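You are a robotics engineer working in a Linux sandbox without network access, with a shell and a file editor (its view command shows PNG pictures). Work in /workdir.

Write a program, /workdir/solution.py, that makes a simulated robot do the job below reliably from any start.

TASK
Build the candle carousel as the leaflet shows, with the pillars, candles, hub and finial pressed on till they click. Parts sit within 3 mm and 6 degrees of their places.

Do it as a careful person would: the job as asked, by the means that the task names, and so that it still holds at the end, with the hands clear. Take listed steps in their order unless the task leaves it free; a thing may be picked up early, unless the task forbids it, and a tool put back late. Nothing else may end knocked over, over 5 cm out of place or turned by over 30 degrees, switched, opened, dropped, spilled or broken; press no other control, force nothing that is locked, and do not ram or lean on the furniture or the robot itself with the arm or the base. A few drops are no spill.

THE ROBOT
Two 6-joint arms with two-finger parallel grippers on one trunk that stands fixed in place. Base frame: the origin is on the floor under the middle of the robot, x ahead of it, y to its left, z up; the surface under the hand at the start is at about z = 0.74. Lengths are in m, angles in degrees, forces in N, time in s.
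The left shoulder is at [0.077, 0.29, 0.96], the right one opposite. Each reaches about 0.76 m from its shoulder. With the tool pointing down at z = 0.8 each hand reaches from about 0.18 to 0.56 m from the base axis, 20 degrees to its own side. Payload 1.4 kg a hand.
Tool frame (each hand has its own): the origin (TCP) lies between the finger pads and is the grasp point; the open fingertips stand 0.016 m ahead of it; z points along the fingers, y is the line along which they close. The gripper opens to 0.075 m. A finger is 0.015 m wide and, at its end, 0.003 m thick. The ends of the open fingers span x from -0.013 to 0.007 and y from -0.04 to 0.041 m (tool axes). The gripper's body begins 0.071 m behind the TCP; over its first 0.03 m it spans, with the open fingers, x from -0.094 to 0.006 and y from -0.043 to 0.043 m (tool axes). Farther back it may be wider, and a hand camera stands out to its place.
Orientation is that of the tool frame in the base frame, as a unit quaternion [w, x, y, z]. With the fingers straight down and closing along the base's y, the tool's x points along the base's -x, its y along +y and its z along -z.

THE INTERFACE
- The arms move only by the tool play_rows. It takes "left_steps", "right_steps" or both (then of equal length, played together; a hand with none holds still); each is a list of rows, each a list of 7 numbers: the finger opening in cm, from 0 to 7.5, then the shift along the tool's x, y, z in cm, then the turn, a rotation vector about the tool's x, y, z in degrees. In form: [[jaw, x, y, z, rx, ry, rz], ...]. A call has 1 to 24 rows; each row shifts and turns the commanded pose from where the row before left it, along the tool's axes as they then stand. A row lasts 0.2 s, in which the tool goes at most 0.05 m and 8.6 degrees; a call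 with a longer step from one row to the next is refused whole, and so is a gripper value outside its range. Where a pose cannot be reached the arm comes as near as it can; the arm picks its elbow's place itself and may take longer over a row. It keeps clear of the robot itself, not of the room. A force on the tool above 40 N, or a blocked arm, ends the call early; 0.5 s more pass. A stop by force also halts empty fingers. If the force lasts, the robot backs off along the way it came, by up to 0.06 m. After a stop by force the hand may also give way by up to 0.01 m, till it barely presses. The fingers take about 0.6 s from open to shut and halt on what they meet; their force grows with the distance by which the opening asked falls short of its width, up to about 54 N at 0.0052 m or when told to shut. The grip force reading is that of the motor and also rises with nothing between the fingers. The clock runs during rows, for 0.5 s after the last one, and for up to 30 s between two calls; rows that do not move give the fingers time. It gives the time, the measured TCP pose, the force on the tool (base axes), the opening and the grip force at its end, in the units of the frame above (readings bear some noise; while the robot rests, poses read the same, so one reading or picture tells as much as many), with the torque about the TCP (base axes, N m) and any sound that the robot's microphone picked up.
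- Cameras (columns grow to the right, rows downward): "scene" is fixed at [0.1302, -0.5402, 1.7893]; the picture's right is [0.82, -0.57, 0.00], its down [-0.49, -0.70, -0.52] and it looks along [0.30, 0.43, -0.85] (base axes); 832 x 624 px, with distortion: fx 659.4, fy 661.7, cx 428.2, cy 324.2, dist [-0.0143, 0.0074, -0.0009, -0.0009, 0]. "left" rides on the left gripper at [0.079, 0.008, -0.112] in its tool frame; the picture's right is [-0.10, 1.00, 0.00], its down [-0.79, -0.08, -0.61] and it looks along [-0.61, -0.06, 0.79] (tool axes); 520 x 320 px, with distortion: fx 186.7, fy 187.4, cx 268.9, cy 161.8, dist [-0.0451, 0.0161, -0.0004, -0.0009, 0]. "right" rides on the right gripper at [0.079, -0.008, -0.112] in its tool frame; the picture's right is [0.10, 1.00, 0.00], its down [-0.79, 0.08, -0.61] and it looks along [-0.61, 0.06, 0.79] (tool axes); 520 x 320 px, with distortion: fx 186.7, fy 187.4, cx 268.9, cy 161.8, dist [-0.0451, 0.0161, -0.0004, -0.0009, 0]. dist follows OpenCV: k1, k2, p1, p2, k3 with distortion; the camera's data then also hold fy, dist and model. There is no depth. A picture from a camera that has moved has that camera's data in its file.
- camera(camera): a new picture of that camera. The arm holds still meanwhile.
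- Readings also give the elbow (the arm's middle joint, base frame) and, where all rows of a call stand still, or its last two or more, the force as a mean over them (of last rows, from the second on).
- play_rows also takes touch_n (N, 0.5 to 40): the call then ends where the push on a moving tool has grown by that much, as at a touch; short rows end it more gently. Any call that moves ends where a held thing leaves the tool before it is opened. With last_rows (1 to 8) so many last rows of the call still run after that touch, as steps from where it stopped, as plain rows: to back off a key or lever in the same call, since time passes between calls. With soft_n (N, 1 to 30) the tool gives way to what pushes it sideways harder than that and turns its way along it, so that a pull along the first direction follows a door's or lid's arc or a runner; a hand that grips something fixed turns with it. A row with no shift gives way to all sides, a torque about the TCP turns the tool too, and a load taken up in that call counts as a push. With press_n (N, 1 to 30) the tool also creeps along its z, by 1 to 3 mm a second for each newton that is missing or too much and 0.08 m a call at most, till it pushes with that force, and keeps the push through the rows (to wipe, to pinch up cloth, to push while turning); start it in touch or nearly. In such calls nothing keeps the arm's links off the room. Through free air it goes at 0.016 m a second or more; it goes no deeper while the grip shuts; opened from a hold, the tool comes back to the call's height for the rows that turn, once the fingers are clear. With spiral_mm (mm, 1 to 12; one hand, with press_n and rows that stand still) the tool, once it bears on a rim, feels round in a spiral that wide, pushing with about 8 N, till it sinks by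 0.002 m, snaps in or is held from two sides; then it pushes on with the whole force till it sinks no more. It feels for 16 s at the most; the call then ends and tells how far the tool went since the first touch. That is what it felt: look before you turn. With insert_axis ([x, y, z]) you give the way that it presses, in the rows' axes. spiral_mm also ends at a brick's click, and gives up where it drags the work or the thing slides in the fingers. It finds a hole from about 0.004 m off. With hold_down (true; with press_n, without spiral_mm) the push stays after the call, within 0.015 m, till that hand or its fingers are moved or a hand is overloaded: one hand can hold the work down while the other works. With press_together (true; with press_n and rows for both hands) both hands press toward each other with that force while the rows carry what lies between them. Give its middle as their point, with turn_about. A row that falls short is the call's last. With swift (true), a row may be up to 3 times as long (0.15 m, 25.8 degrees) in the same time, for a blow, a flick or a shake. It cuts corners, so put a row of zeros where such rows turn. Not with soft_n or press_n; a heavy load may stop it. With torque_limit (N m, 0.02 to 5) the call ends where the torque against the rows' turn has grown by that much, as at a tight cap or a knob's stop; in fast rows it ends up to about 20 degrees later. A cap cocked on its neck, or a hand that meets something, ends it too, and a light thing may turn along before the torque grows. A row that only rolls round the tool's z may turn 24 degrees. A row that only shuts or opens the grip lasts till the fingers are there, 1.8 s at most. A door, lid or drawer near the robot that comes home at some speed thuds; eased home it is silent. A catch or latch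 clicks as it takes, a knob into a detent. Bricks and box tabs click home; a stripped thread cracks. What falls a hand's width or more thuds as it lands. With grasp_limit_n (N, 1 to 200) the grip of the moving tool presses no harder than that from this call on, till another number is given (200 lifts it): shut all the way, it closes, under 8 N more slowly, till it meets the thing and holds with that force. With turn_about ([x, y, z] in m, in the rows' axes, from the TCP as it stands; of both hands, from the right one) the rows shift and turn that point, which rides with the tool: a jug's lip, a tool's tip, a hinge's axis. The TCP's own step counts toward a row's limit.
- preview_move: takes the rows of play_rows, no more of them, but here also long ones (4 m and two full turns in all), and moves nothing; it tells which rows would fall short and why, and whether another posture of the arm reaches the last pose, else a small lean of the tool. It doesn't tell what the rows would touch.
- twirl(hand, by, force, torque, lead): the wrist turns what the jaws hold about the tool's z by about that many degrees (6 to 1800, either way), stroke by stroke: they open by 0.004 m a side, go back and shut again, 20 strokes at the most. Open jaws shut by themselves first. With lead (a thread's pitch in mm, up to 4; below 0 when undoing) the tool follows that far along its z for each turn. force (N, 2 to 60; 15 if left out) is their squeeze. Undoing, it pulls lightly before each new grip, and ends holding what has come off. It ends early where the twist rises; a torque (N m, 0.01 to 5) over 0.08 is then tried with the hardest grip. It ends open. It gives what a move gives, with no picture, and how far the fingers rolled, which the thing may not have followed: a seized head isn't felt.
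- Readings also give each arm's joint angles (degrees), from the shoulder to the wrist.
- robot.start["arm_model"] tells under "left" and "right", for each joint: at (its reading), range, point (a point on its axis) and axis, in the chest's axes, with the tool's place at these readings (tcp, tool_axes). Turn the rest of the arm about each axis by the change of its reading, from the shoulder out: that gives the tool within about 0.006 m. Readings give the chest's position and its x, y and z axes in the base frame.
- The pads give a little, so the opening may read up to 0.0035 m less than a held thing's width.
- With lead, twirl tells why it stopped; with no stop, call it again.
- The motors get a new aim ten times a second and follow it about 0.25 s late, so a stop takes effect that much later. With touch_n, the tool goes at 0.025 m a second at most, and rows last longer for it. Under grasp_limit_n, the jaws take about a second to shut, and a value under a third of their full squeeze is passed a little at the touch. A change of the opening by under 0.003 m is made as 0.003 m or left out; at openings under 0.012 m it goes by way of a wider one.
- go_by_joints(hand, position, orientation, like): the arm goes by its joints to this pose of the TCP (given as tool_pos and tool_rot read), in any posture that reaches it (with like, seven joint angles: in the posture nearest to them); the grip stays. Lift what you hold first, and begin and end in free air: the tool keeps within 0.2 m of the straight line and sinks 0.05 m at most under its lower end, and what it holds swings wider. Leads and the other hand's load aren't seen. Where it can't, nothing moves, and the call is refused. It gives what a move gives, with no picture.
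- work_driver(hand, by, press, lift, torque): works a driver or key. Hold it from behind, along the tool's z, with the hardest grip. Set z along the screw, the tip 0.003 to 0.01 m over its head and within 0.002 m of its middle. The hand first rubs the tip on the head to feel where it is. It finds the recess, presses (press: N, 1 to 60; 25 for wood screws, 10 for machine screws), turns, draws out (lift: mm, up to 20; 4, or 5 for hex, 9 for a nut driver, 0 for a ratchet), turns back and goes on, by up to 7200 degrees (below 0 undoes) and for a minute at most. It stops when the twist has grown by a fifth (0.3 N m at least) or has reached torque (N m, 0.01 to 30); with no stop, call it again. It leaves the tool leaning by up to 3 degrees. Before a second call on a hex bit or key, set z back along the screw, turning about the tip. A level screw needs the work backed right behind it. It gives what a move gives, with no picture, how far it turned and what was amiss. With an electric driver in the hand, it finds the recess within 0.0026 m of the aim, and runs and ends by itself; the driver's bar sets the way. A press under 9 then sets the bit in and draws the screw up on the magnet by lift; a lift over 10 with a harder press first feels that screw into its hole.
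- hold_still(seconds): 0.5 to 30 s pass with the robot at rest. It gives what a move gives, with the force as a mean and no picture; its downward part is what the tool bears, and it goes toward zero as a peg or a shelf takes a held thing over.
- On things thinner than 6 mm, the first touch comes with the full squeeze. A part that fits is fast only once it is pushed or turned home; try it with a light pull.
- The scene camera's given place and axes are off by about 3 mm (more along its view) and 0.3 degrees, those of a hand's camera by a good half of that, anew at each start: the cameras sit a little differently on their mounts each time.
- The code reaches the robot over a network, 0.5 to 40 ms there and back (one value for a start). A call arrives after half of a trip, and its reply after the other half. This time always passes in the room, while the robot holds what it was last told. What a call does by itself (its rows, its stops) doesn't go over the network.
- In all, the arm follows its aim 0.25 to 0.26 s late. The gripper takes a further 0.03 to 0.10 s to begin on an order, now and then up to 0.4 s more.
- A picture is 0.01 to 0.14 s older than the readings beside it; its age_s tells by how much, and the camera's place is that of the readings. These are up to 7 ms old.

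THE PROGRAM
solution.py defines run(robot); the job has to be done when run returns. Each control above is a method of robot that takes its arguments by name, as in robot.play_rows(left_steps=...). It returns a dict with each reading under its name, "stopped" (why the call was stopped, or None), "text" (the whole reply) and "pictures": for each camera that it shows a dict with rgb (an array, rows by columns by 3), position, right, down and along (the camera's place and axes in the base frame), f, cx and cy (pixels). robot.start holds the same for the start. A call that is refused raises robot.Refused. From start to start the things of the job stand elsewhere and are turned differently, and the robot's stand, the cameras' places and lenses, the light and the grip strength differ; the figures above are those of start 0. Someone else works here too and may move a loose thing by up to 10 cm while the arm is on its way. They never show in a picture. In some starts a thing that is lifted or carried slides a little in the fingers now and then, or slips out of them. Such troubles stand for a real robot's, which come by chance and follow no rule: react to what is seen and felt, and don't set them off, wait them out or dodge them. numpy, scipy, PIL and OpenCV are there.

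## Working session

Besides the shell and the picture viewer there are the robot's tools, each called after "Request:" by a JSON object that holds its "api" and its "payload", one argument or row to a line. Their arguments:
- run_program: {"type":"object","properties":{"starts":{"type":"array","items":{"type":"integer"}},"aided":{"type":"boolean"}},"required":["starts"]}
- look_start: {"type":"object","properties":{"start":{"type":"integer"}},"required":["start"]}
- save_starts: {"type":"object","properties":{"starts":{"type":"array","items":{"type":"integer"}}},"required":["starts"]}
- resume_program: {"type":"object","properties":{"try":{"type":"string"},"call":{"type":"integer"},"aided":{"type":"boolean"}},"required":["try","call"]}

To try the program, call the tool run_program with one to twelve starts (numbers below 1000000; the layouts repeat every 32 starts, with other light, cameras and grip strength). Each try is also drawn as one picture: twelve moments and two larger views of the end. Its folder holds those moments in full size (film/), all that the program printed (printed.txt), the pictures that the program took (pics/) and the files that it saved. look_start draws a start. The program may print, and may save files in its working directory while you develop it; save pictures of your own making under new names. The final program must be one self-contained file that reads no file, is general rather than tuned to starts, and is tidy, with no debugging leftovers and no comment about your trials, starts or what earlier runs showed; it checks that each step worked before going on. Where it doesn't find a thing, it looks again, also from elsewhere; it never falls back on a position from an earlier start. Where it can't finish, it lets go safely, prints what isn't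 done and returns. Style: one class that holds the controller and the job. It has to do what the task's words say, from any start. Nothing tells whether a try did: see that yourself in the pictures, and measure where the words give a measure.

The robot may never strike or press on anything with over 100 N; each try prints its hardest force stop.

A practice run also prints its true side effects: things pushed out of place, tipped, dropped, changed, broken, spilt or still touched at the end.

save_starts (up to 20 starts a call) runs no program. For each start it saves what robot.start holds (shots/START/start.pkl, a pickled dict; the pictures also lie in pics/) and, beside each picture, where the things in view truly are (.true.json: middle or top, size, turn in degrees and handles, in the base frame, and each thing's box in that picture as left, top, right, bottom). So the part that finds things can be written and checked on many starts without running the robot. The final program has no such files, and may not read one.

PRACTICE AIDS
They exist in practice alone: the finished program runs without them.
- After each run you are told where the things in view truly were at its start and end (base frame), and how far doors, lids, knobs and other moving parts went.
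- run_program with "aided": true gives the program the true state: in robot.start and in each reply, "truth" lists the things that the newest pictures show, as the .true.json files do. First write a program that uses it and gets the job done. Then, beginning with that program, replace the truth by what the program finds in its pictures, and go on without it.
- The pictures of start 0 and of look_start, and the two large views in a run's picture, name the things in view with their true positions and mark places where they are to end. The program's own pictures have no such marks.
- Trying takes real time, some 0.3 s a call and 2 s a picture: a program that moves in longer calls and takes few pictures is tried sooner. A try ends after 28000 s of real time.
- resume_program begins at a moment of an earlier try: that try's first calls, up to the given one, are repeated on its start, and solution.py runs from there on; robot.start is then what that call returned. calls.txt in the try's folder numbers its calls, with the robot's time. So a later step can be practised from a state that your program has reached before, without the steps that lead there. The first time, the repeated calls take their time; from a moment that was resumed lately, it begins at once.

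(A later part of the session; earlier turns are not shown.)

```bash
cd /workdir; d=$(ls -d runs/*|tail -1); cat $d/log2.txt; grep -v "None \[\]$" $d/log.txt | cut -c100-500
```

```text
start [0. 0. 0.] [-1.4  0.1  4. ] [-2.3, -0.9, 1.3] t=1.8
hold [0. 0. 0.] [-1.4  0.1  4. ] [0.6, -0.1, -0.2] t=3.3
hold [0. 0. 0.] [-1.5  0.1  3.9] [-0.4, -0.4, 0.9] t=4.8
ax0 [1. 0. 0.] [-1.6 -0.2  2.2] [-1.1, -0.4, -0.5] t=5.5
ax0 [2. 0. 0.] [-0.7 -0.8  0.2] [-3.2, -0.1, 0.2] t=6.3
ax0 [3. 0. 0.] [ 0.6 -0.7  0.4] [-2.8, -0.1, -0.2] t=7.0
ax0 [4. 0. 0.] [ 1.1 -0.3  0.2] [-2.5, -0.5, -1.2] t=7.8
ax0 [5. 0. 0.] [ 3.2 -0.1  0.2] [-4.3, -0.8, -2.6] t=8.5
ax0 [4. 0. 0.] [ 3.1 -0.3  0.1] [-1.1, -0.3, -0.4] t=9.2
ax0 [3. 0. 0.] [ 3.1 -0.3  0.2] [0.2, -0.2, 1.1] t=9.9
ax0 [2. 0. 0.] [ 2.5 -0.5 -0.2] [1.6, -0.8, 0.8] t=10.7
ax0 [1. 0. 0.] [ 2.4 -0.2 -0.2] [1.9, -0.3, -0.3] t=11.4
ax0 [0. 0. 0.] [ 0.8  0.  -0.5] [3.5, -0.9, 0.0] t=12.2
ax1 [0. 1. 0.] [ 0.6 -0.1 -1.3] [1.3, -0.6, -0.2] t=12.9
ax1 [0. 2. 0.] [ 0.2  1.1 -1.8] [2.4, -0.2, 1.2] t=13.6
ax1 [0. 3. 0.] [ 0.2  2.5 -1.8] [1.6, -0.4, 1.4] t=14.4
ax1 [0. 4. 0.] [ 0.   3.5 -2.3] [1.9, -0.2, 0.1] t=15.1
ax1 [0. 5. 0.] [ 0.   4.7 -2.4] [0.3, -1.2, 2.3] t=15.8
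ax1 [0. 4. 0.] [-0.1  3.9 -1.4] [1.1, -0.9, -1.1] t=16.6
ax1 [0. 3. 0.] [-0.1  3.1 -1.8] [-3.1, -0.1, -2.0] t=17.3
ax1 [0. 2. 0.] [-0.1  2.7 -1.4] [2.0, 0.1, -0.5] t=18.1
ax1 [0. 1. 0.] [ 0.1  2.  -1.6] [-1.7, 0.6, 0.6] t=18.8
ax1 [0. 0. 0.] [ 0.   1.2 -1.2] [0.5, 0.6, 0.6] t=19.5
ax2 [0. 0. 1.] [-0.4  0.9 -1.2] [-0.3, -0.6, -1.6] t=20.3
ax2 [0. 0. 2.] [-0.4  1.2 -0.8] [-0.4, 1.2, -2.0] t=21.0
ax2 [0. 0. 3.] [-0.7  1.2 -0.2] [0.2, -0.5, -1.1] t=21.7
ax2 [0. 0. 4.] [-0.1  1.   1.2] [3.1, 0.0, -0.9] t=22.5
ax2 [0. 0. 5.] [-0.5  1.2  2. ] [0.4, 0.7, -1.4] t=23.2
ax2 [0. 0. 4.] [-0.5  1.2  1.9] [0.6, 0.9, -0.5] t=23.9
ax2 [0. 0. 3.] [-0.3  1.2  1.9] [0.5, 0.0, -0.2] t=24.6
ax2 [0. 0. 2.] [-0.2  0.7  1.5] [2.4, 1.1, 0.2] t=25.4
ax2 [0. 0. 1.] [0.3 0.8 1.1] [2.5, 0.4, 0.1] t=26.1
ax2 [0. 0. 0.] [-0.6  1.4 -1. ] [-1.8, -0.3, -0.5] t=26.9
big [10.  0.  0.] [10.1  0.3  1.4] [-2.8, 0.3, -0.9] t=27.8
  still [10.  0.  0.] [10.1  0.2  1.5] [-2.4, -0.4, 0.1] t=28.9
big [0. 0. 0.] [ 0.8  0.1 -1. ] [3.7, 0.8, 1.0] t=29.9
  still [0. 0. 0.] [ 0.7  0.1 -1.1] [2.3, -0.9, 0.8] t=31.0
big [ 0. 10.  0.] [ 1.   8.8 -0.6] [-2.5, -0.6, -1.9] t=31.9
  still [ 0. 10.  0.] [ 1.   8.8 -0.5] [0.8, -0.8, -0.3] t=33.1
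big [0. 0. 0.] [ 0.4 -0.8 -0.8] [2.8, 1.0, -0.3] t=34.0
  still [0. 0. 0.] [ 0.4 -0.8 -0.8] [2.0, -0.4, -0.3] t=35.2
big [ 0.  0. 10.] [-0.7 -0.8  6.1] [-1.2, 0.6, -1.7] t=36.1
  still [ 0.  0. 10.] [-0.7 -0.4  6.3] [0.0, 1.0, -2.0] t=37.2
big [0. 0. 0.] [-0.3  0.2  1.5] [-0.1, -0.6, -1.0] t=38.2
  still [0. 0. 0.] [-0.3 -0.6  1.2] [0.1, 0.9, 1.0] t=39.3
above [ 0.  0. 24.] [ 0.  -0.4 27.4] [2.6, -2.7, 0.9] t=42.0
touch [  0.   0. -11.] [-0.8 -0.6 26.3] [-3.5, 3.0, 0.9] t=42.9
still [  0.   0. -11.] [-0.6 -0.2 26.4] [-0.3, -0.8, 0.1] t=44.0
up20 [0. 0. 9.] [-2.2  1.  44.3] [0.2, 0.0, -2.1] t=45.1
press [0. 0. 9.] [14.  -4.8 -0.5] [-1.5, 0.7, 0.7] t=48.1
still [0. 0. 9.] [14.1 -4.7 -0.5] [-1.4, 0.6, 1.1] t=49.2
up20 [ 0.  0. 29.] [13.3 -5.3 16.8] [2.5, -0.7, -4.1] t=50.3
spiral [ 0.  0. 29.] [16.3 -5.2 -1.2] [-7.4, 1.7, 14.2] t=68.7
still [ 0.  0. 29.] [16.3 -5.2 -1.1] [-5.5, 0.5, 13.9] t=69.8
up20 [ 0.  0. 49.] [11.8 -1.5  7.6] [0.7, -0.6, -3.7] t=70.9
ped in row 2 (left hand): the force on the tool changed by as much as was asked; the commanded pose now lies on the row's line, as far along as the tool got ["stopped in row 2 (left hand): the force on the tool changed by as much as was asked; the commanded pose now lies on the row's line, as far along as the tool got"]
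None ['the left tool went since the first touch: [0.0002, 0.0002, 0.0]']
```

View /workdir/v/m.png

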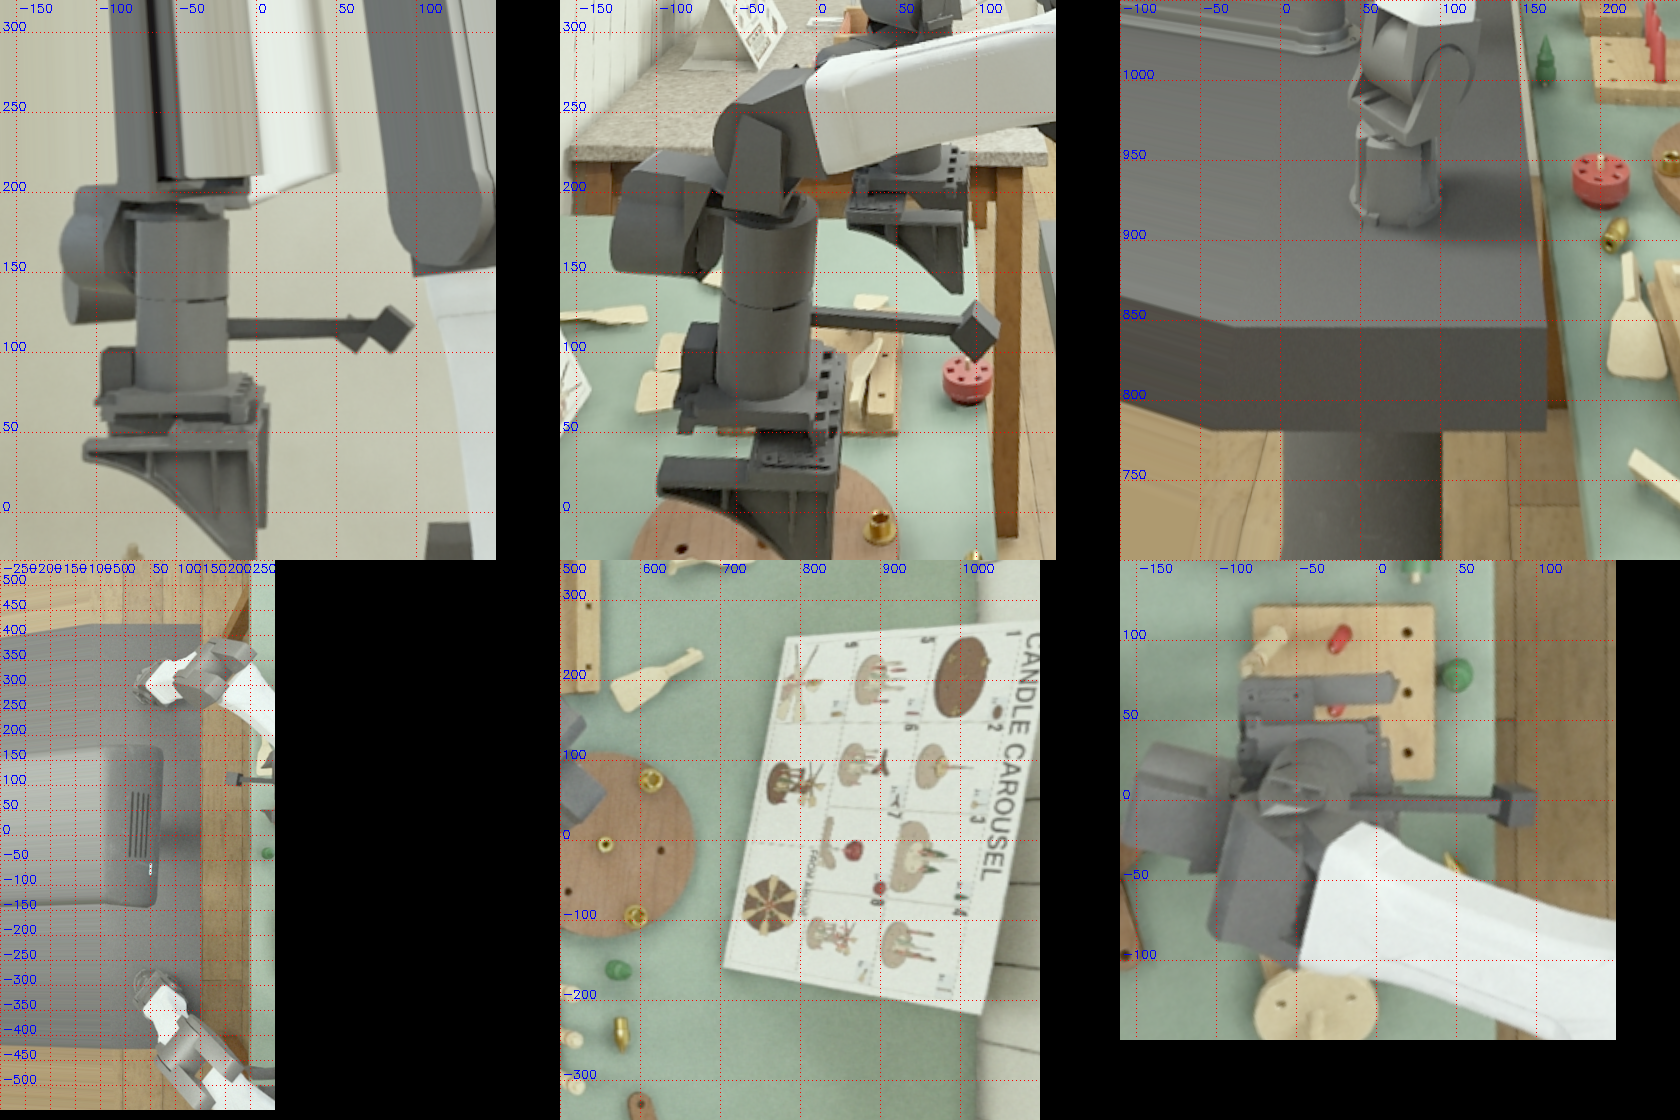

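```bash
cd /workdir; ls; wc -l src/*.py; cat src/a_geometry.py src/b_shapes.py
```

```text
__pycache__
armerr.py
calib.py
calib0.pkl
calib1.pkl
calib2.py
crops.py
devshapes.py
devview.py
explib.py
kin.py
mont.py
params.json
pics
rect.py
runs
shots
solution.py
src
start0
t1.py
t2.py
v
   96 src/a_geometry.py
  158 src/b_shapes.py
  118 src/c_camera.py
  163 src/d_fit.py
  535 total
import math
from dataclasses import dataclass, field

import cv2
import numpy as np
from scipy.spatial import ConvexHull
from scipy.spatial.transform import Rotation

MM = 1e-3
DEG = math.pi / 180
X, Y, Z = np.eye(3)
HANDS = ("left", "right")

# ---------------------------------------------------------------- poses


def unit(v):
    return v / np.maximum(np.linalg.norm(v, axis=-1, keepdims=True), 1e-12)


def skew(v):
    return np.array([[0, -v[2], v[1]], [v[2], 0, -v[0]], [-v[1], v[0], 0.0]])


def rot(v):
    """Rotation matrix of a rotation vector."""
    angle = math.sqrt(v[0] ** 2 + v[1] ** 2 + v[2] ** 2)
    if angle < 1e-12:
        return np.eye(3)
    k = skew(np.asarray(v) / angle)
    return np.eye(3) + math.sin(angle) * k + (1 - math.cos(angle)) * k @ k


def rotvec(R):
    return Rotation.from_matrix(R).as_rotvec()


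def pose(p=(0, 0, 0), R=None):
    T = np.eye(4)
    T[:3, 3] = p
    if R is not None:
        T[:3, :3] = R
    return T


def inv(T):
    return pose(-T[:3, :3].T @ T[:3, 3], T[:3, :3].T)


def apply(T, points):
    return np.asarray(points) @ T[:3, :3].T + T[:3, 3]


def spin(angle):
    return pose(R=rot(Z * angle))


def nudged(T, d):
    """T shifted by d[:3] and turned about its own origin by d[3:], in the outer axes."""
    return pose(T[:3, 3] + d[:3], rot(d[3:]) @ T[:3, :3])


def gap(A, B):
    """The nudge that takes pose A to pose B."""
    return np.r_[B[:3, 3] - A[:3, 3], rotvec(B[:3, :3] @ A[:3, :3].T)]


def raised(T, height):
    return pose(Z * height) @ T


def swing(a, b):
    """The smallest rotation that takes direction a to direction b."""
    axis = np.cross(a, b)
    return rot(unit(axis) * math.atan2(np.linalg.norm(axis), a @ b))


def yaw_of(T):
    return math.atan2(T[1, 0], T[0, 0])


def tilt_of(T):
    return math.acos(np.clip(T[2, 2], -1, 1))


def wrap(angle, period=2 * math.pi):
    return (angle + period / 2) % period - period / 2


def polar(radius, angle, z=0.0):
    return np.array([radius * math.cos(angle), radius * math.sin(angle), z])


def hand_axes(heading, pitch=0.0):
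    """Tool axes with level jaws; a positive pitch swings the fingers from down toward the heading."""
    return rot(Z * heading) @ rot(-Y * pitch) @ np.diag([-1.0, 1, -1])
from a_geometry import *
# ---------------------------------------------------------------- shapes

TABLE, PALE, TAN, BROWN, RED, BRASS, GREEN, DARK, HOLE, STEEL, OTHER = range(11)

# Each material's colour on upward and on upright faces, in a balanced picture.
COLOURS = np.array([[(112, 135, 108), (112, 135, 108)], [(215, 188, 140), (170, 140, 95)],
                    [(190, 142, 88), (120, 82, 40)], [(135, 88, 58), (75, 47, 28)], [(185, 55, 50), (135, 30, 26)],
                    [(175, 135, 40), (115, 82, 20)], [(45, 95, 48), (28, 62, 28)], [(60, 60, 60), (45, 44, 43)],
                    [(40, 24, 12), (40, 24, 12)], [(150, 145, 135), (105, 95, 82)], [(150, 150, 150)] * 2], float)


@dataclass
class Shape:
    """A solid made of upright cone frusta and convex hulls, with sample points on its edges."""
    cones: np.ndarray           # rows of x, y, z0, z1, r0, r1, material
    planes: np.ndarray          # hull by face by (normal, offset)
    hull_material: np.ndarray
    edge_points: np.ndarray
    edge_tangents: np.ndarray
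    flanks: np.ndarray          # rows of cone index, share of its height
    spacing: float
    centre: np.ndarray
    radius: float


def lathe(profile, material, at=(0, 0)):
    """Frusta of a turned body from (z, radius[, material]) stations in mm."""
    return [(*at, a[0], b[0], a[1], b[1], a[2] if len(a) > 2 else material)
            for a, b in zip(profile, profile[1:]) if b[0] > a[0] + 1e-6]


def round_hole(z, radius, at=(0, 0)):
    return lathe([(z - 0.1, radius), (z + 0.1, radius)], HOLE, at)


def prism(outline, z0, z1, material, T=np.eye(4)):
    """A convex outline (mm) drawn out from z0 to z1, then moved by T."""
    return apply(T, [(*p, z) for z in (z0, z1) for p in outline]), material


def box(x0, x1, y0, y1, z0, z1, material, T=np.eye(4)):
    return prism([(x0, y0), (x1, y0), (x1, y1), (x0, y1)], z0, z1, material, T)


def square_hole(z, half, T):
    return box(-half, half, -half, half, z - 0.1, z + 0.1, HOLE, T)


def samples(length, spacing, least=1):
    count = max(least, round(length / spacing))
    return (np.arange(count) + 0.5) / count


def make_shape(cones=(), hulls=(), spacing=1.5):
    points, tangents, flanks, planes, rims = [], [], [], [], set()
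    for index, (x, y, z0, z1, r0, r1, material) in enumerate(cones):
        for z, r in [(z1, r1)] if material == HOLE else [(z0, r0), (z1, r1)]:
            if r > 1 and (x, y, z, r) not in rims:
                rims.add((x, y, z, r))
                a = 2 * math.pi * samples(2 * math.pi * r, spacing, 20)
                points.append(np.c_[x + r * np.cos(a), y + r * np.sin(a), z + 0 * a])
                tangents.append(np.c_[-np.sin(a), np.cos(a), 0 * a])
        if z1 - z0 > 1:
            flanks += [(index, s) for s in samples(z1 - z0, spacing)]
    for corners, material in hulls:
        faces = ConvexHull(corners).equations
        faces = faces[np.unique(faces.round(4), axis=0, return_index=True)[1]]
        planes.append(np.vstack([faces * [1, 1, 1, MM], np.tile([0, 0, 0, -1], (20 - len(faces), 1))]))
        n = len(corners) // 2
        edges = [(n + i, n + (i + 1) % n) for i in range(n)]
        if material != HOLE:
            edges += [(i, (i + 1) % n) for i in range(n)] + [(i, n + i) for i in range(n)]
        for i, j in edges:
            s = samples(np.linalg.norm(corners[j] - corners[i]), spacing, 4 if material == HOLE else 1)
            points.append(corners[i] + s[:, None] * (corners[j] - corners[i]))
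            tangents.append(np.tile(unit(corners[j] - corners[i]), (len(s), 1)))
    points = np.vstack(points) * MM
    centre = (points.min(0) + points.max(0)) / 2
    planes = np.array(planes).reshape(-1, 20, 4)
    used = np.abs(planes[..., :3]).sum((0, 2)) > 0
    return Shape(np.array(cones, float).reshape(-1, 7) * ([MM] * 6 + [1]), planes[:, used],
                 np.array([m for _, m in hulls], int), points, np.vstack(tangents),
                 np.array(flanks).reshape(-1, 2), spacing * MM, centre,
                 np.linalg.norm(points - centre, axis=1).max() + 3 * MM)


def hit_cones(cones, origin, rays):
    """Distance, normal and material of each ray's first hit on the frusta."""
    x, y, z0, z1, r0, r1, material = cones.T
    slope = (r1 - r0) / (z1 - z0)
    ox, oy, r = origin[0] - x, origin[1] - y, r0 + slope * (origin[2] - z0)
    dx, dy, dz = rays.T[:, :, None]
    dz = np.where(np.abs(dz) < 1e-9, 1e-9, dz)
    a = dx * dx + dy * dy - (slope * dz) ** 2
    b = dx * ox + dy * oy - r * slope * dz
    disc = b * b - a * (ox * ox + oy * oy - r * r)
    side = (-b - np.sqrt(np.maximum(disc, 0))) / np.where(np.abs(a) < 1e-12, 1e-12, a)
    z = origin[2] + side * dz
    side = np.where((disc > 0) & (z >= z0) & (z <= z1) & (side > 0), side, np.inf)
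    cap = (np.where(dz < 0, z1, z0) - origin[2]) / dz
    on_cap = (ox + cap * dx) ** 2 + (oy + cap * dy) ** 2 <= np.where(dz < 0, r1, r0) ** 2
    t = np.minimum(side, np.where(on_cap & (cap > 0), cap, np.inf))
    k, i = t.argmin(1), np.arange(len(rays))
    t = t[i, k]
    outward = unit(np.c_[ox[k], oy[k]] + np.minimum(t, 9)[:, None] * rays[:, :2])
    normal = np.where((side[i, k] == t)[:, None], unit(np.c_[outward, -slope[k]]), -np.sign(dz) * Z)
    return t, normal, material[k].astype(int)


def hit_hulls(planes, material, origin, rays):
    """Distance, normal and material of each ray's first hit on the convex hulls."""
    rate = np.einsum("nk,hfk->nhf", rays, planes[..., :3])
    t = -(planes[..., :3] @ origin + planes[..., 3]) / np.where(np.abs(rate) < 1e-12, 1e-12, rate)
    enters = np.where(rate < 0, t, -np.inf)
    near, far = enters.max(2), np.where(rate >= 0, t, np.inf).min(2)
    near = np.where((near < far) & (near > 0), near, np.inf)
    k, i = near.argmin(1), np.arange(len(rays))
    return near[i, k], planes[k, enters[i, k].argmax(1), :3], material[k]


def cast(solids, origin, rays):
    """First hits of unit rays on (shape, pose) pairs: distance, solid index, material, normal."""
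    n = len(rays)
    depth, owner = np.full(n, np.inf), np.full(n, -1)
    material, normal = np.full(n, TABLE), np.tile(Z, (n, 1))
    for index, (shape, T) in enumerate(solids):
        to_centre = apply(T, shape.centre) - origin
        reach = to_centre @ to_centre - shape.radius ** 2
        near = np.flatnonzero(rays @ to_centre > (math.sqrt(reach) if reach > 0 else -np.inf))
        if not len(near):
            continue
        local = (origin - T[:3, 3]) @ T[:3, :3], rays[near] @ T[:3, :3]
        hits = [hit_cones(shape.cones, *local)] if len(shape.cones) else []
        if len(shape.planes):
            hits.append(hit_hulls(shape.planes, shape.hull_material, *local))
        for t, facing, kind in hits:
            first = t < depth[near]
            rows = near[first]
            depth[rows], owner[rows], material[rows] = t[first], index, kind[first]
            normal[rows] = facing[first] @ T[:3, :3].T
    return depth, owner, material, normal


def outline_points(shape, eye):
    """Edge and silhouette samples, with tangents, of a shape seen from a point in its own frame."""
    if not len(shape.flanks):
        return shape.edge_points, shape.edge_tangents
    x, y, z0, z1, r0, r1, _ = shape.cones[shape.flanks[:, 0].astype(int)].T
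    share, slope = shape.flanks[:, 1], (r1 - r0) / (z1 - z0)
    cosine = (r0 + slope * (eye[2] - z0)) / np.hypot(eye[0] - x, eye[1] - y)
    points, tangents = [shape.edge_points], [shape.edge_tangents]
    for sign in (-1, 1):
        a = np.arctan2(eye[1] - y, eye[0] - x) + sign * np.arccos(np.clip(cosine, -1, 1))
        r, exists = r0 + share * (r1 - r0), np.abs(cosine) < 1
        points.append(np.c_[x + r * np.cos(a), y + r * np.sin(a), z0 + share * (z1 - z0)][exists])
        tangents.append(unit(np.c_[slope * np.cos(a), slope * np.sin(a), 1 + 0 * a])[exists])
    return np.vstack(points), np.vstack(tangents)
```

```bash
cd /workdir; cat src/c_camera.py src/d_fit.py
```

```text
from b_shapes import *
# ---------------------------------------------------------------- frames and cameras


@dataclass(eq=False)
class Frame:
    """A pose in its parent (a frame, a hand's name or None), with a shape if it is a thing.

    `mean` and `spread` (a 6 x 6 root of the covariance) are what is known before a picture is fitted.
    """
    T: np.ndarray
    spread: np.ndarray = None
    parent: object = None
    kind: str = ""
    shape: Shape = None
    mean: np.ndarray = None
    notes: dict = field(default_factory=dict)

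    def __post_init__(self):
        self.mean = self.T


def spread(shift, turn, height=None, yaw=None):
    """Standard deviations in mm and degrees; height and yaw may differ from the rest."""
    return np.diag([shift * MM, shift * MM, (shift if height is None else height) * MM,
                    turn * DEG, turn * DEG, (turn if yaw is None else yaw) * DEG])


def lineage(frame, hands):
    """The frame and its ancestors, each with its parent's and its own pose in the base frame."""
    parent = hands[frame.parent] if isinstance(frame.parent, str) else frame.parent
    above = lineage(parent, hands) if parent is not None else []
    outer = above[0][2] if above else np.eye(4)
    return [(frame, outer, outer @ frame.T)] + above


def world(frame, hands=None):
    return lineage(frame, hands)[0][2]


@dataclass(eq=False)
class View:
    """One picture with its lens, its camera (axes: right, down, along) and the hands as they stood."""
    name: str
    image: np.ndarray
    K: np.ndarray
    dist: np.ndarray
    camera: Frame
    hands: dict = field(default_factory=dict)
    robot: list = field(default_factory=list)
    cache: dict = field(default_factory=dict)

    @property
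    def T(self):
        return world(self.camera, self.hands)


def camera_pose(picture):
    u, _, v = np.linalg.svd(np.column_stack([picture[axis] for axis in ("right", "down", "along")]))
    return pose(picture["position"], u @ v)


def balanced(rgb):
    """The picture with exposure and colour cast evened out on the table top."""
    image = np.asarray(rgb, np.float32)
    few = image[::4, ::4].reshape(-1, 3) + 1
    greenness = np.log(few[:, 1] ** 2 / (few[:, 0] * few[:, 2]))
    top = few[(greenness > 0.25) & (greenness < 0.7) & (few[:, 1] > 1.03 * few[:, 0]) & (few[:, 1] > 60)]
    return image * (COLOURS[TABLE, 0] / np.median(top, 0)).astype(np.float32) if len(top) > 100 else image


def make_view(name, picture, camera=None):
    K = np.array([[picture["f"], 0, picture["cx"]], [0, picture.get("fy", picture["f"]), picture["cy"]], [0, 0, 1]])
    return View(name, balanced(picture["rgb"]), K, np.array(picture.get("dist", np.zeros(5)), float),
                camera or Frame(camera_pose(picture)))


def to_pixels(view, local):
    """Pixels of points given in the camera's axes; points behind it land outside the picture."""
    depth = np.maximum(local[..., 2], 1e-3)
    x, y = np.clip(local[..., 0] / depth, -2.2, 2.2), np.clip(local[..., 1] / depth, -2.2, 2.2)
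    x = np.where(depth > 5e-3, x, 2.2)
    k1, k2, p1, p2, k3 = view.dist
    r = x * x + y * y
    radial = 1 + r * (k1 + r * (k2 + r * k3))
    u = view.K[0, 0] * (x * radial + 2 * p1 * x * y + p2 * (r + 2 * x * x)) + view.K[0, 2]
    v = view.K[1, 1] * (y * radial + p1 * (r + 2 * y * y) + 2 * p2 * x * y) + view.K[1, 2]
    return np.stack([u, v], -1)


def project(view, points):
    return to_pixels(view, apply(inv(view.T), points))


def pixel_rays(view, pixels):
    flat = cv2.undistortPoints(np.asarray(pixels, float).reshape(-1, 1, 2), view.K, view.dist).reshape(-1, 2)
    return unit(np.c_[flat, np.ones(len(flat))]) @ view.T[:3, :3].T


def in_picture(view, pixels, border=3):
    height, width = view.image.shape[:2]
    return ((pixels >= border) & (pixels <= [width - 1 - border, height - 1 - border])).all(-1)


def sample(image, pixels):
    """Bilinear samples of an image at an array of pixels."""
    flat = pixels.reshape(-1, 2).astype(np.float32)
    grid = np.resize(flat, (len(flat) // 256 + 1, 256, 2))
    values = cv2.remap(image, grid, None, cv2.INTER_LINEAR, borderMode=cv2.BORDER_REPLICATE)
    return values.reshape(-1, *image.shape[2:])[:len(flat)].reshape(pixels.shape[:-1] + image.shape[2:])


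def gradients(view, blur):
    """Colour gradients along the picture's columns and rows."""
    if blur not in view.cache:
        smooth = cv2.GaussianBlur(view.image, (0, 0), blur)
        view.cache[blur] = [cv2.Scharr(smooth, -1, *order) / 32 for order in ((1, 0), (0, 1))]
    return view.cache[blur]
from c_camera import *
# ---------------------------------------------------------------- fitting outlines to pictures


@dataclass
class Outline:
    """The visible edge samples of one thing in one view, with the colour step expected at each."""
    view: View
    thing: Frame
    points: np.ndarray
    normals: np.ndarray
    filters: np.ndarray
    index: np.ndarray
    offsets: np.ndarray = None
    trust: np.ndarray = None


def shade(material, normal):
    upness = np.clip(normal[:, 2:], -0.4, 1)
    return COLOURS[material, 1] + upness * (COLOURS[material, 0] - COLOURS[material, 1])


def outlines(view, wanted, things, pitch=2.5):
    """Outlines of the wanted things, as far as the other things and the robot leave them in sight."""
    things = list(things) + [thing for thing in view.robot + list(wanted) if thing not in things]
    solids = [(thing.shape, world(thing, view.hands)) for thing in things]
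    eye, parts = view.T[:3, 3], []
    for thing in wanted:
        T = solids[things.index(thing)][1]
        points, tangents = outline_points(thing.shape, apply(inv(T), eye))
        spots = apply(T, points)
        pixels = project(view, spots)
        along = project(view, spots + 1e-4 * tangents @ T[:3, :3].T) - pixels
        density = np.linalg.norm(along, axis=1) * thing.shape.spacing / 1e-4 / pitch
        keep = np.flatnonzero((np.diff(np.floor(np.cumsum(np.minimum(density, 1))), prepend=0) > 0)
                              & in_picture(view, pixels))
        parts.append((keep, points[keep], spots[keep], pixels[keep], unit(along[keep]) @ [[0, 1], [-1, 0]],
                      np.full(len(keep), things.index(thing))))
    if not parts or not sum(len(part[0]) for part in parts):
        return []
    index, points, spots, pixels, normals, owner = (np.concatenate(column) for column in zip(*parts))
    seen = cast(solids, eye, unit(spots - eye))[0] > np.linalg.norm(spots - eye, axis=1) - 1.5 * MM
    index, points, pixels, normals, owner = (a[seen] for a in (index, points, pixels, normals, owner))
    if not len(index):
        return []
    sides = [cast(solids, eye, pixel_rays(view, pixels + step * normals)) for step in (-1.2, 1.2)]
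    before, after = (shade(side[2], side[3]) for side in sides)
    step, level = after - before, (after + before) / 2
    size = np.linalg.norm(level, axis=1, keepdims=True)
    along_level = (step * level).sum(1, keepdims=True) * level / size ** 2
    filters = step - 0.8 * along_level
    contrast = (filters * step).sum(1)
    good = contrast > (0.085 * size[:, 0] + 3) ** 2
    good &= (sides[0][1] == owner) | (sides[1][1] == owner)
    for side in sides:
        good &= (side[1] == owner) | ~np.isin(side[2], (DARK, OTHER))
    filters = filters / np.maximum(contrast, 1e-9)[:, None]
    chosen = [(thing, good & (owner == things.index(thing))) for thing in wanted]
    return [Outline(view, thing, points[rows], normals[rows], filters[rows], index[rows])
            for thing, rows in chosen if rows.any()]


def edge_strength(outline, pixels, blur):
    """How much of its expected colour step each sample meets at these pixels (sample by trial)."""
    across, down = (sample(g, pixels) for g in gradients(outline.view, blur))
    slope = across * outline.normals[:, None, :1] + down * outline.normals[:, None, 1:]
    return np.einsum("ntc,nc->nt", slope, outline.filters) * 2.5 * math.hypot(blur, 1.1)


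def outline_pixels(outline):
    return project(outline.view, apply(world(outline.thing, outline.view.hands), outline.points))


def match(outline, reach):
    """Find the best fitting edge within about `reach` pixels of each sample."""
    steps = np.arange(-reach - 1.5, reach + 1.51, 0.5)
    pixels = outline_pixels(outline)[:, None] + steps[:, None] * outline.normals[:, None]
    strength = edge_strength(outline, pixels, 0.6)
    left, mid, right = strength[:, :-2], strength[:, 1:-1], strength[:, 2:]
    merit = np.where((mid >= left) & (mid > right), np.clip(mid, 0, 0.7), 0)
    k, i = (merit * np.exp(-0.5 * (steps[1:-1] / reach) ** 2)).argmax(1), np.arange(len(merit))
    left, mid, right = left[i, k], mid[i, k], right[i, k]
    outline.offsets = steps[k + 1] + 0.25 * np.clip((right - left) / np.maximum(2 * mid - left - right, 1e-6), -1, 1)
    outline.trust = np.clip((merit[i, k] - 0.15) / 0.4, 0, 1)


def pixel_rates(outline):
    """For each frame that moves this outline in its picture: pixels along the normals per unit of nudge."""
    view = outline.view
    chain, eyes = lineage(outline.thing, view.hands), lineage(view.camera, view.hands)
    spots, R = apply(chain[0][2], outline.points), eyes[0][2][:3, :3]
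    local = apply(inv(eyes[0][2]), spots)
    here = to_pixels(view, local)
    rate = np.stack([((to_pixels(view, local + 1e-5 * axis) - here) * outline.normals).sum(1)
                     for axis in (X, Y, Z)], 1) @ R.T / 1e-5
    rates = {}
    for sign, line in ((1, chain), (-1, eyes)):
        for frame, outer, T in line:
            block = np.c_[rate @ outer[:3, :3], np.cross(spots - T[:3, 3], rate) @ outer[:3, :3]]
            rates[frame] = rates.get(frame, 0) + sign * block
    return rates


def improve(found, free, reach):
    """One robust Gauss-Newton step on the free frames; returns their covariance in units of their spreads."""
    size = 6 * len(free)
    blocks = []
    for outline in found:
        match(outline, reach)
        rates = pixel_rates(outline)
        J = np.zeros((len(outline.points), size))
        for k, frame in enumerate(free):
            if frame in rates:
                J[:, 6 * k:6 * k + 6] = rates[frame] @ frame.spread
        blocks.append(J)
    J = np.vstack(blocks)
    offsets, trust = (np.concatenate([getattr(o, name) for o in found]) for name in ("offsets", "trust"))
    drift = np.concatenate([np.linalg.pinv(f.spread, 1e-9) @ gap(f.mean, f.T) for f in free])
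    step, noise = np.zeros(size), max(1.0, reach / 2)
    for scale in (reach, 0.5 * reach, max(0.6, 0.3 * reach)):
        weight = trust / (1 + ((offsets - J @ step) / scale) ** 2) ** 2 / noise ** 2
        information = J.T @ (J * weight[:, None]) + np.eye(size)
        step = np.linalg.solve(information, J.T @ (weight * offsets) - drift)
    for k, frame in enumerate(free):
        frame.T = nudged(frame.T, frame.spread @ step[6 * k:6 * k + 6])
    return information


def fit(views, wanted, things, free, reaches=(5, 3, 2, 1.5)):
    """Move the free frames till the wanted things' outlines lie on the pictures' edges."""
    found = []
    for stage, reach in enumerate(reaches):
        if stage % 2 == 0:
            found = [outline for view in views for outline in outlines(view, wanted, things)]
        for _ in range(2 if found and free else 0):
            improve(found, free, reach)
    for outline in found:
        match(outline, 1.5)
    return found


def agreement(found, thing=None):
    """The share of edge samples that lie on a fitting edge, and how many samples there are."""
    hits = [o.trust * (np.abs(o.offsets) < 1.0) for o in found if thing is None or o.thing is thing]
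    hits = np.concatenate(hits) if hits else np.zeros(0)
    return (float(hits.mean()) if len(hits) else 0.0), len(hits)


def aim_camera(view, wanted, things, degrees):
    """Turn the view's hand about its camera to where the outlines meet most edges."""
    found = outlines(view, wanted, things, pitch=6)
    if not found:
        return
    local = [apply(inv(view.T) @ world(o.thing, view.hands), o.points) for o in found]
    ticks = np.arange(-degrees, degrees + 0.01, 0.6)
    turns = np.array([(a, b, c) for a in ticks for b in ticks if a * a + b * b <= degrees ** 2 + 0.1
                      for c in (-0.4 * degrees, 0, 0.4 * degrees)]) * DEG
    matrices = Rotation.from_rotvec(turns).as_matrix()
    merit = sum(np.clip(edge_strength(o, to_pixels(view, np.einsum("nj,tjk->ntk", points, matrices)), 1.5),
                        0, 0.7).sum(0) for o, points in zip(found, local))
    best = (merit * (1 - 0.15 * (turns ** 2).sum(1) / (degrees * DEG) ** 2)).argmax()
    frame = view.hands.get(view.name, view.camera)
    frame.T = view.T @ pose(R=matrices[best]) @ inv(view.T) @ frame.T
```

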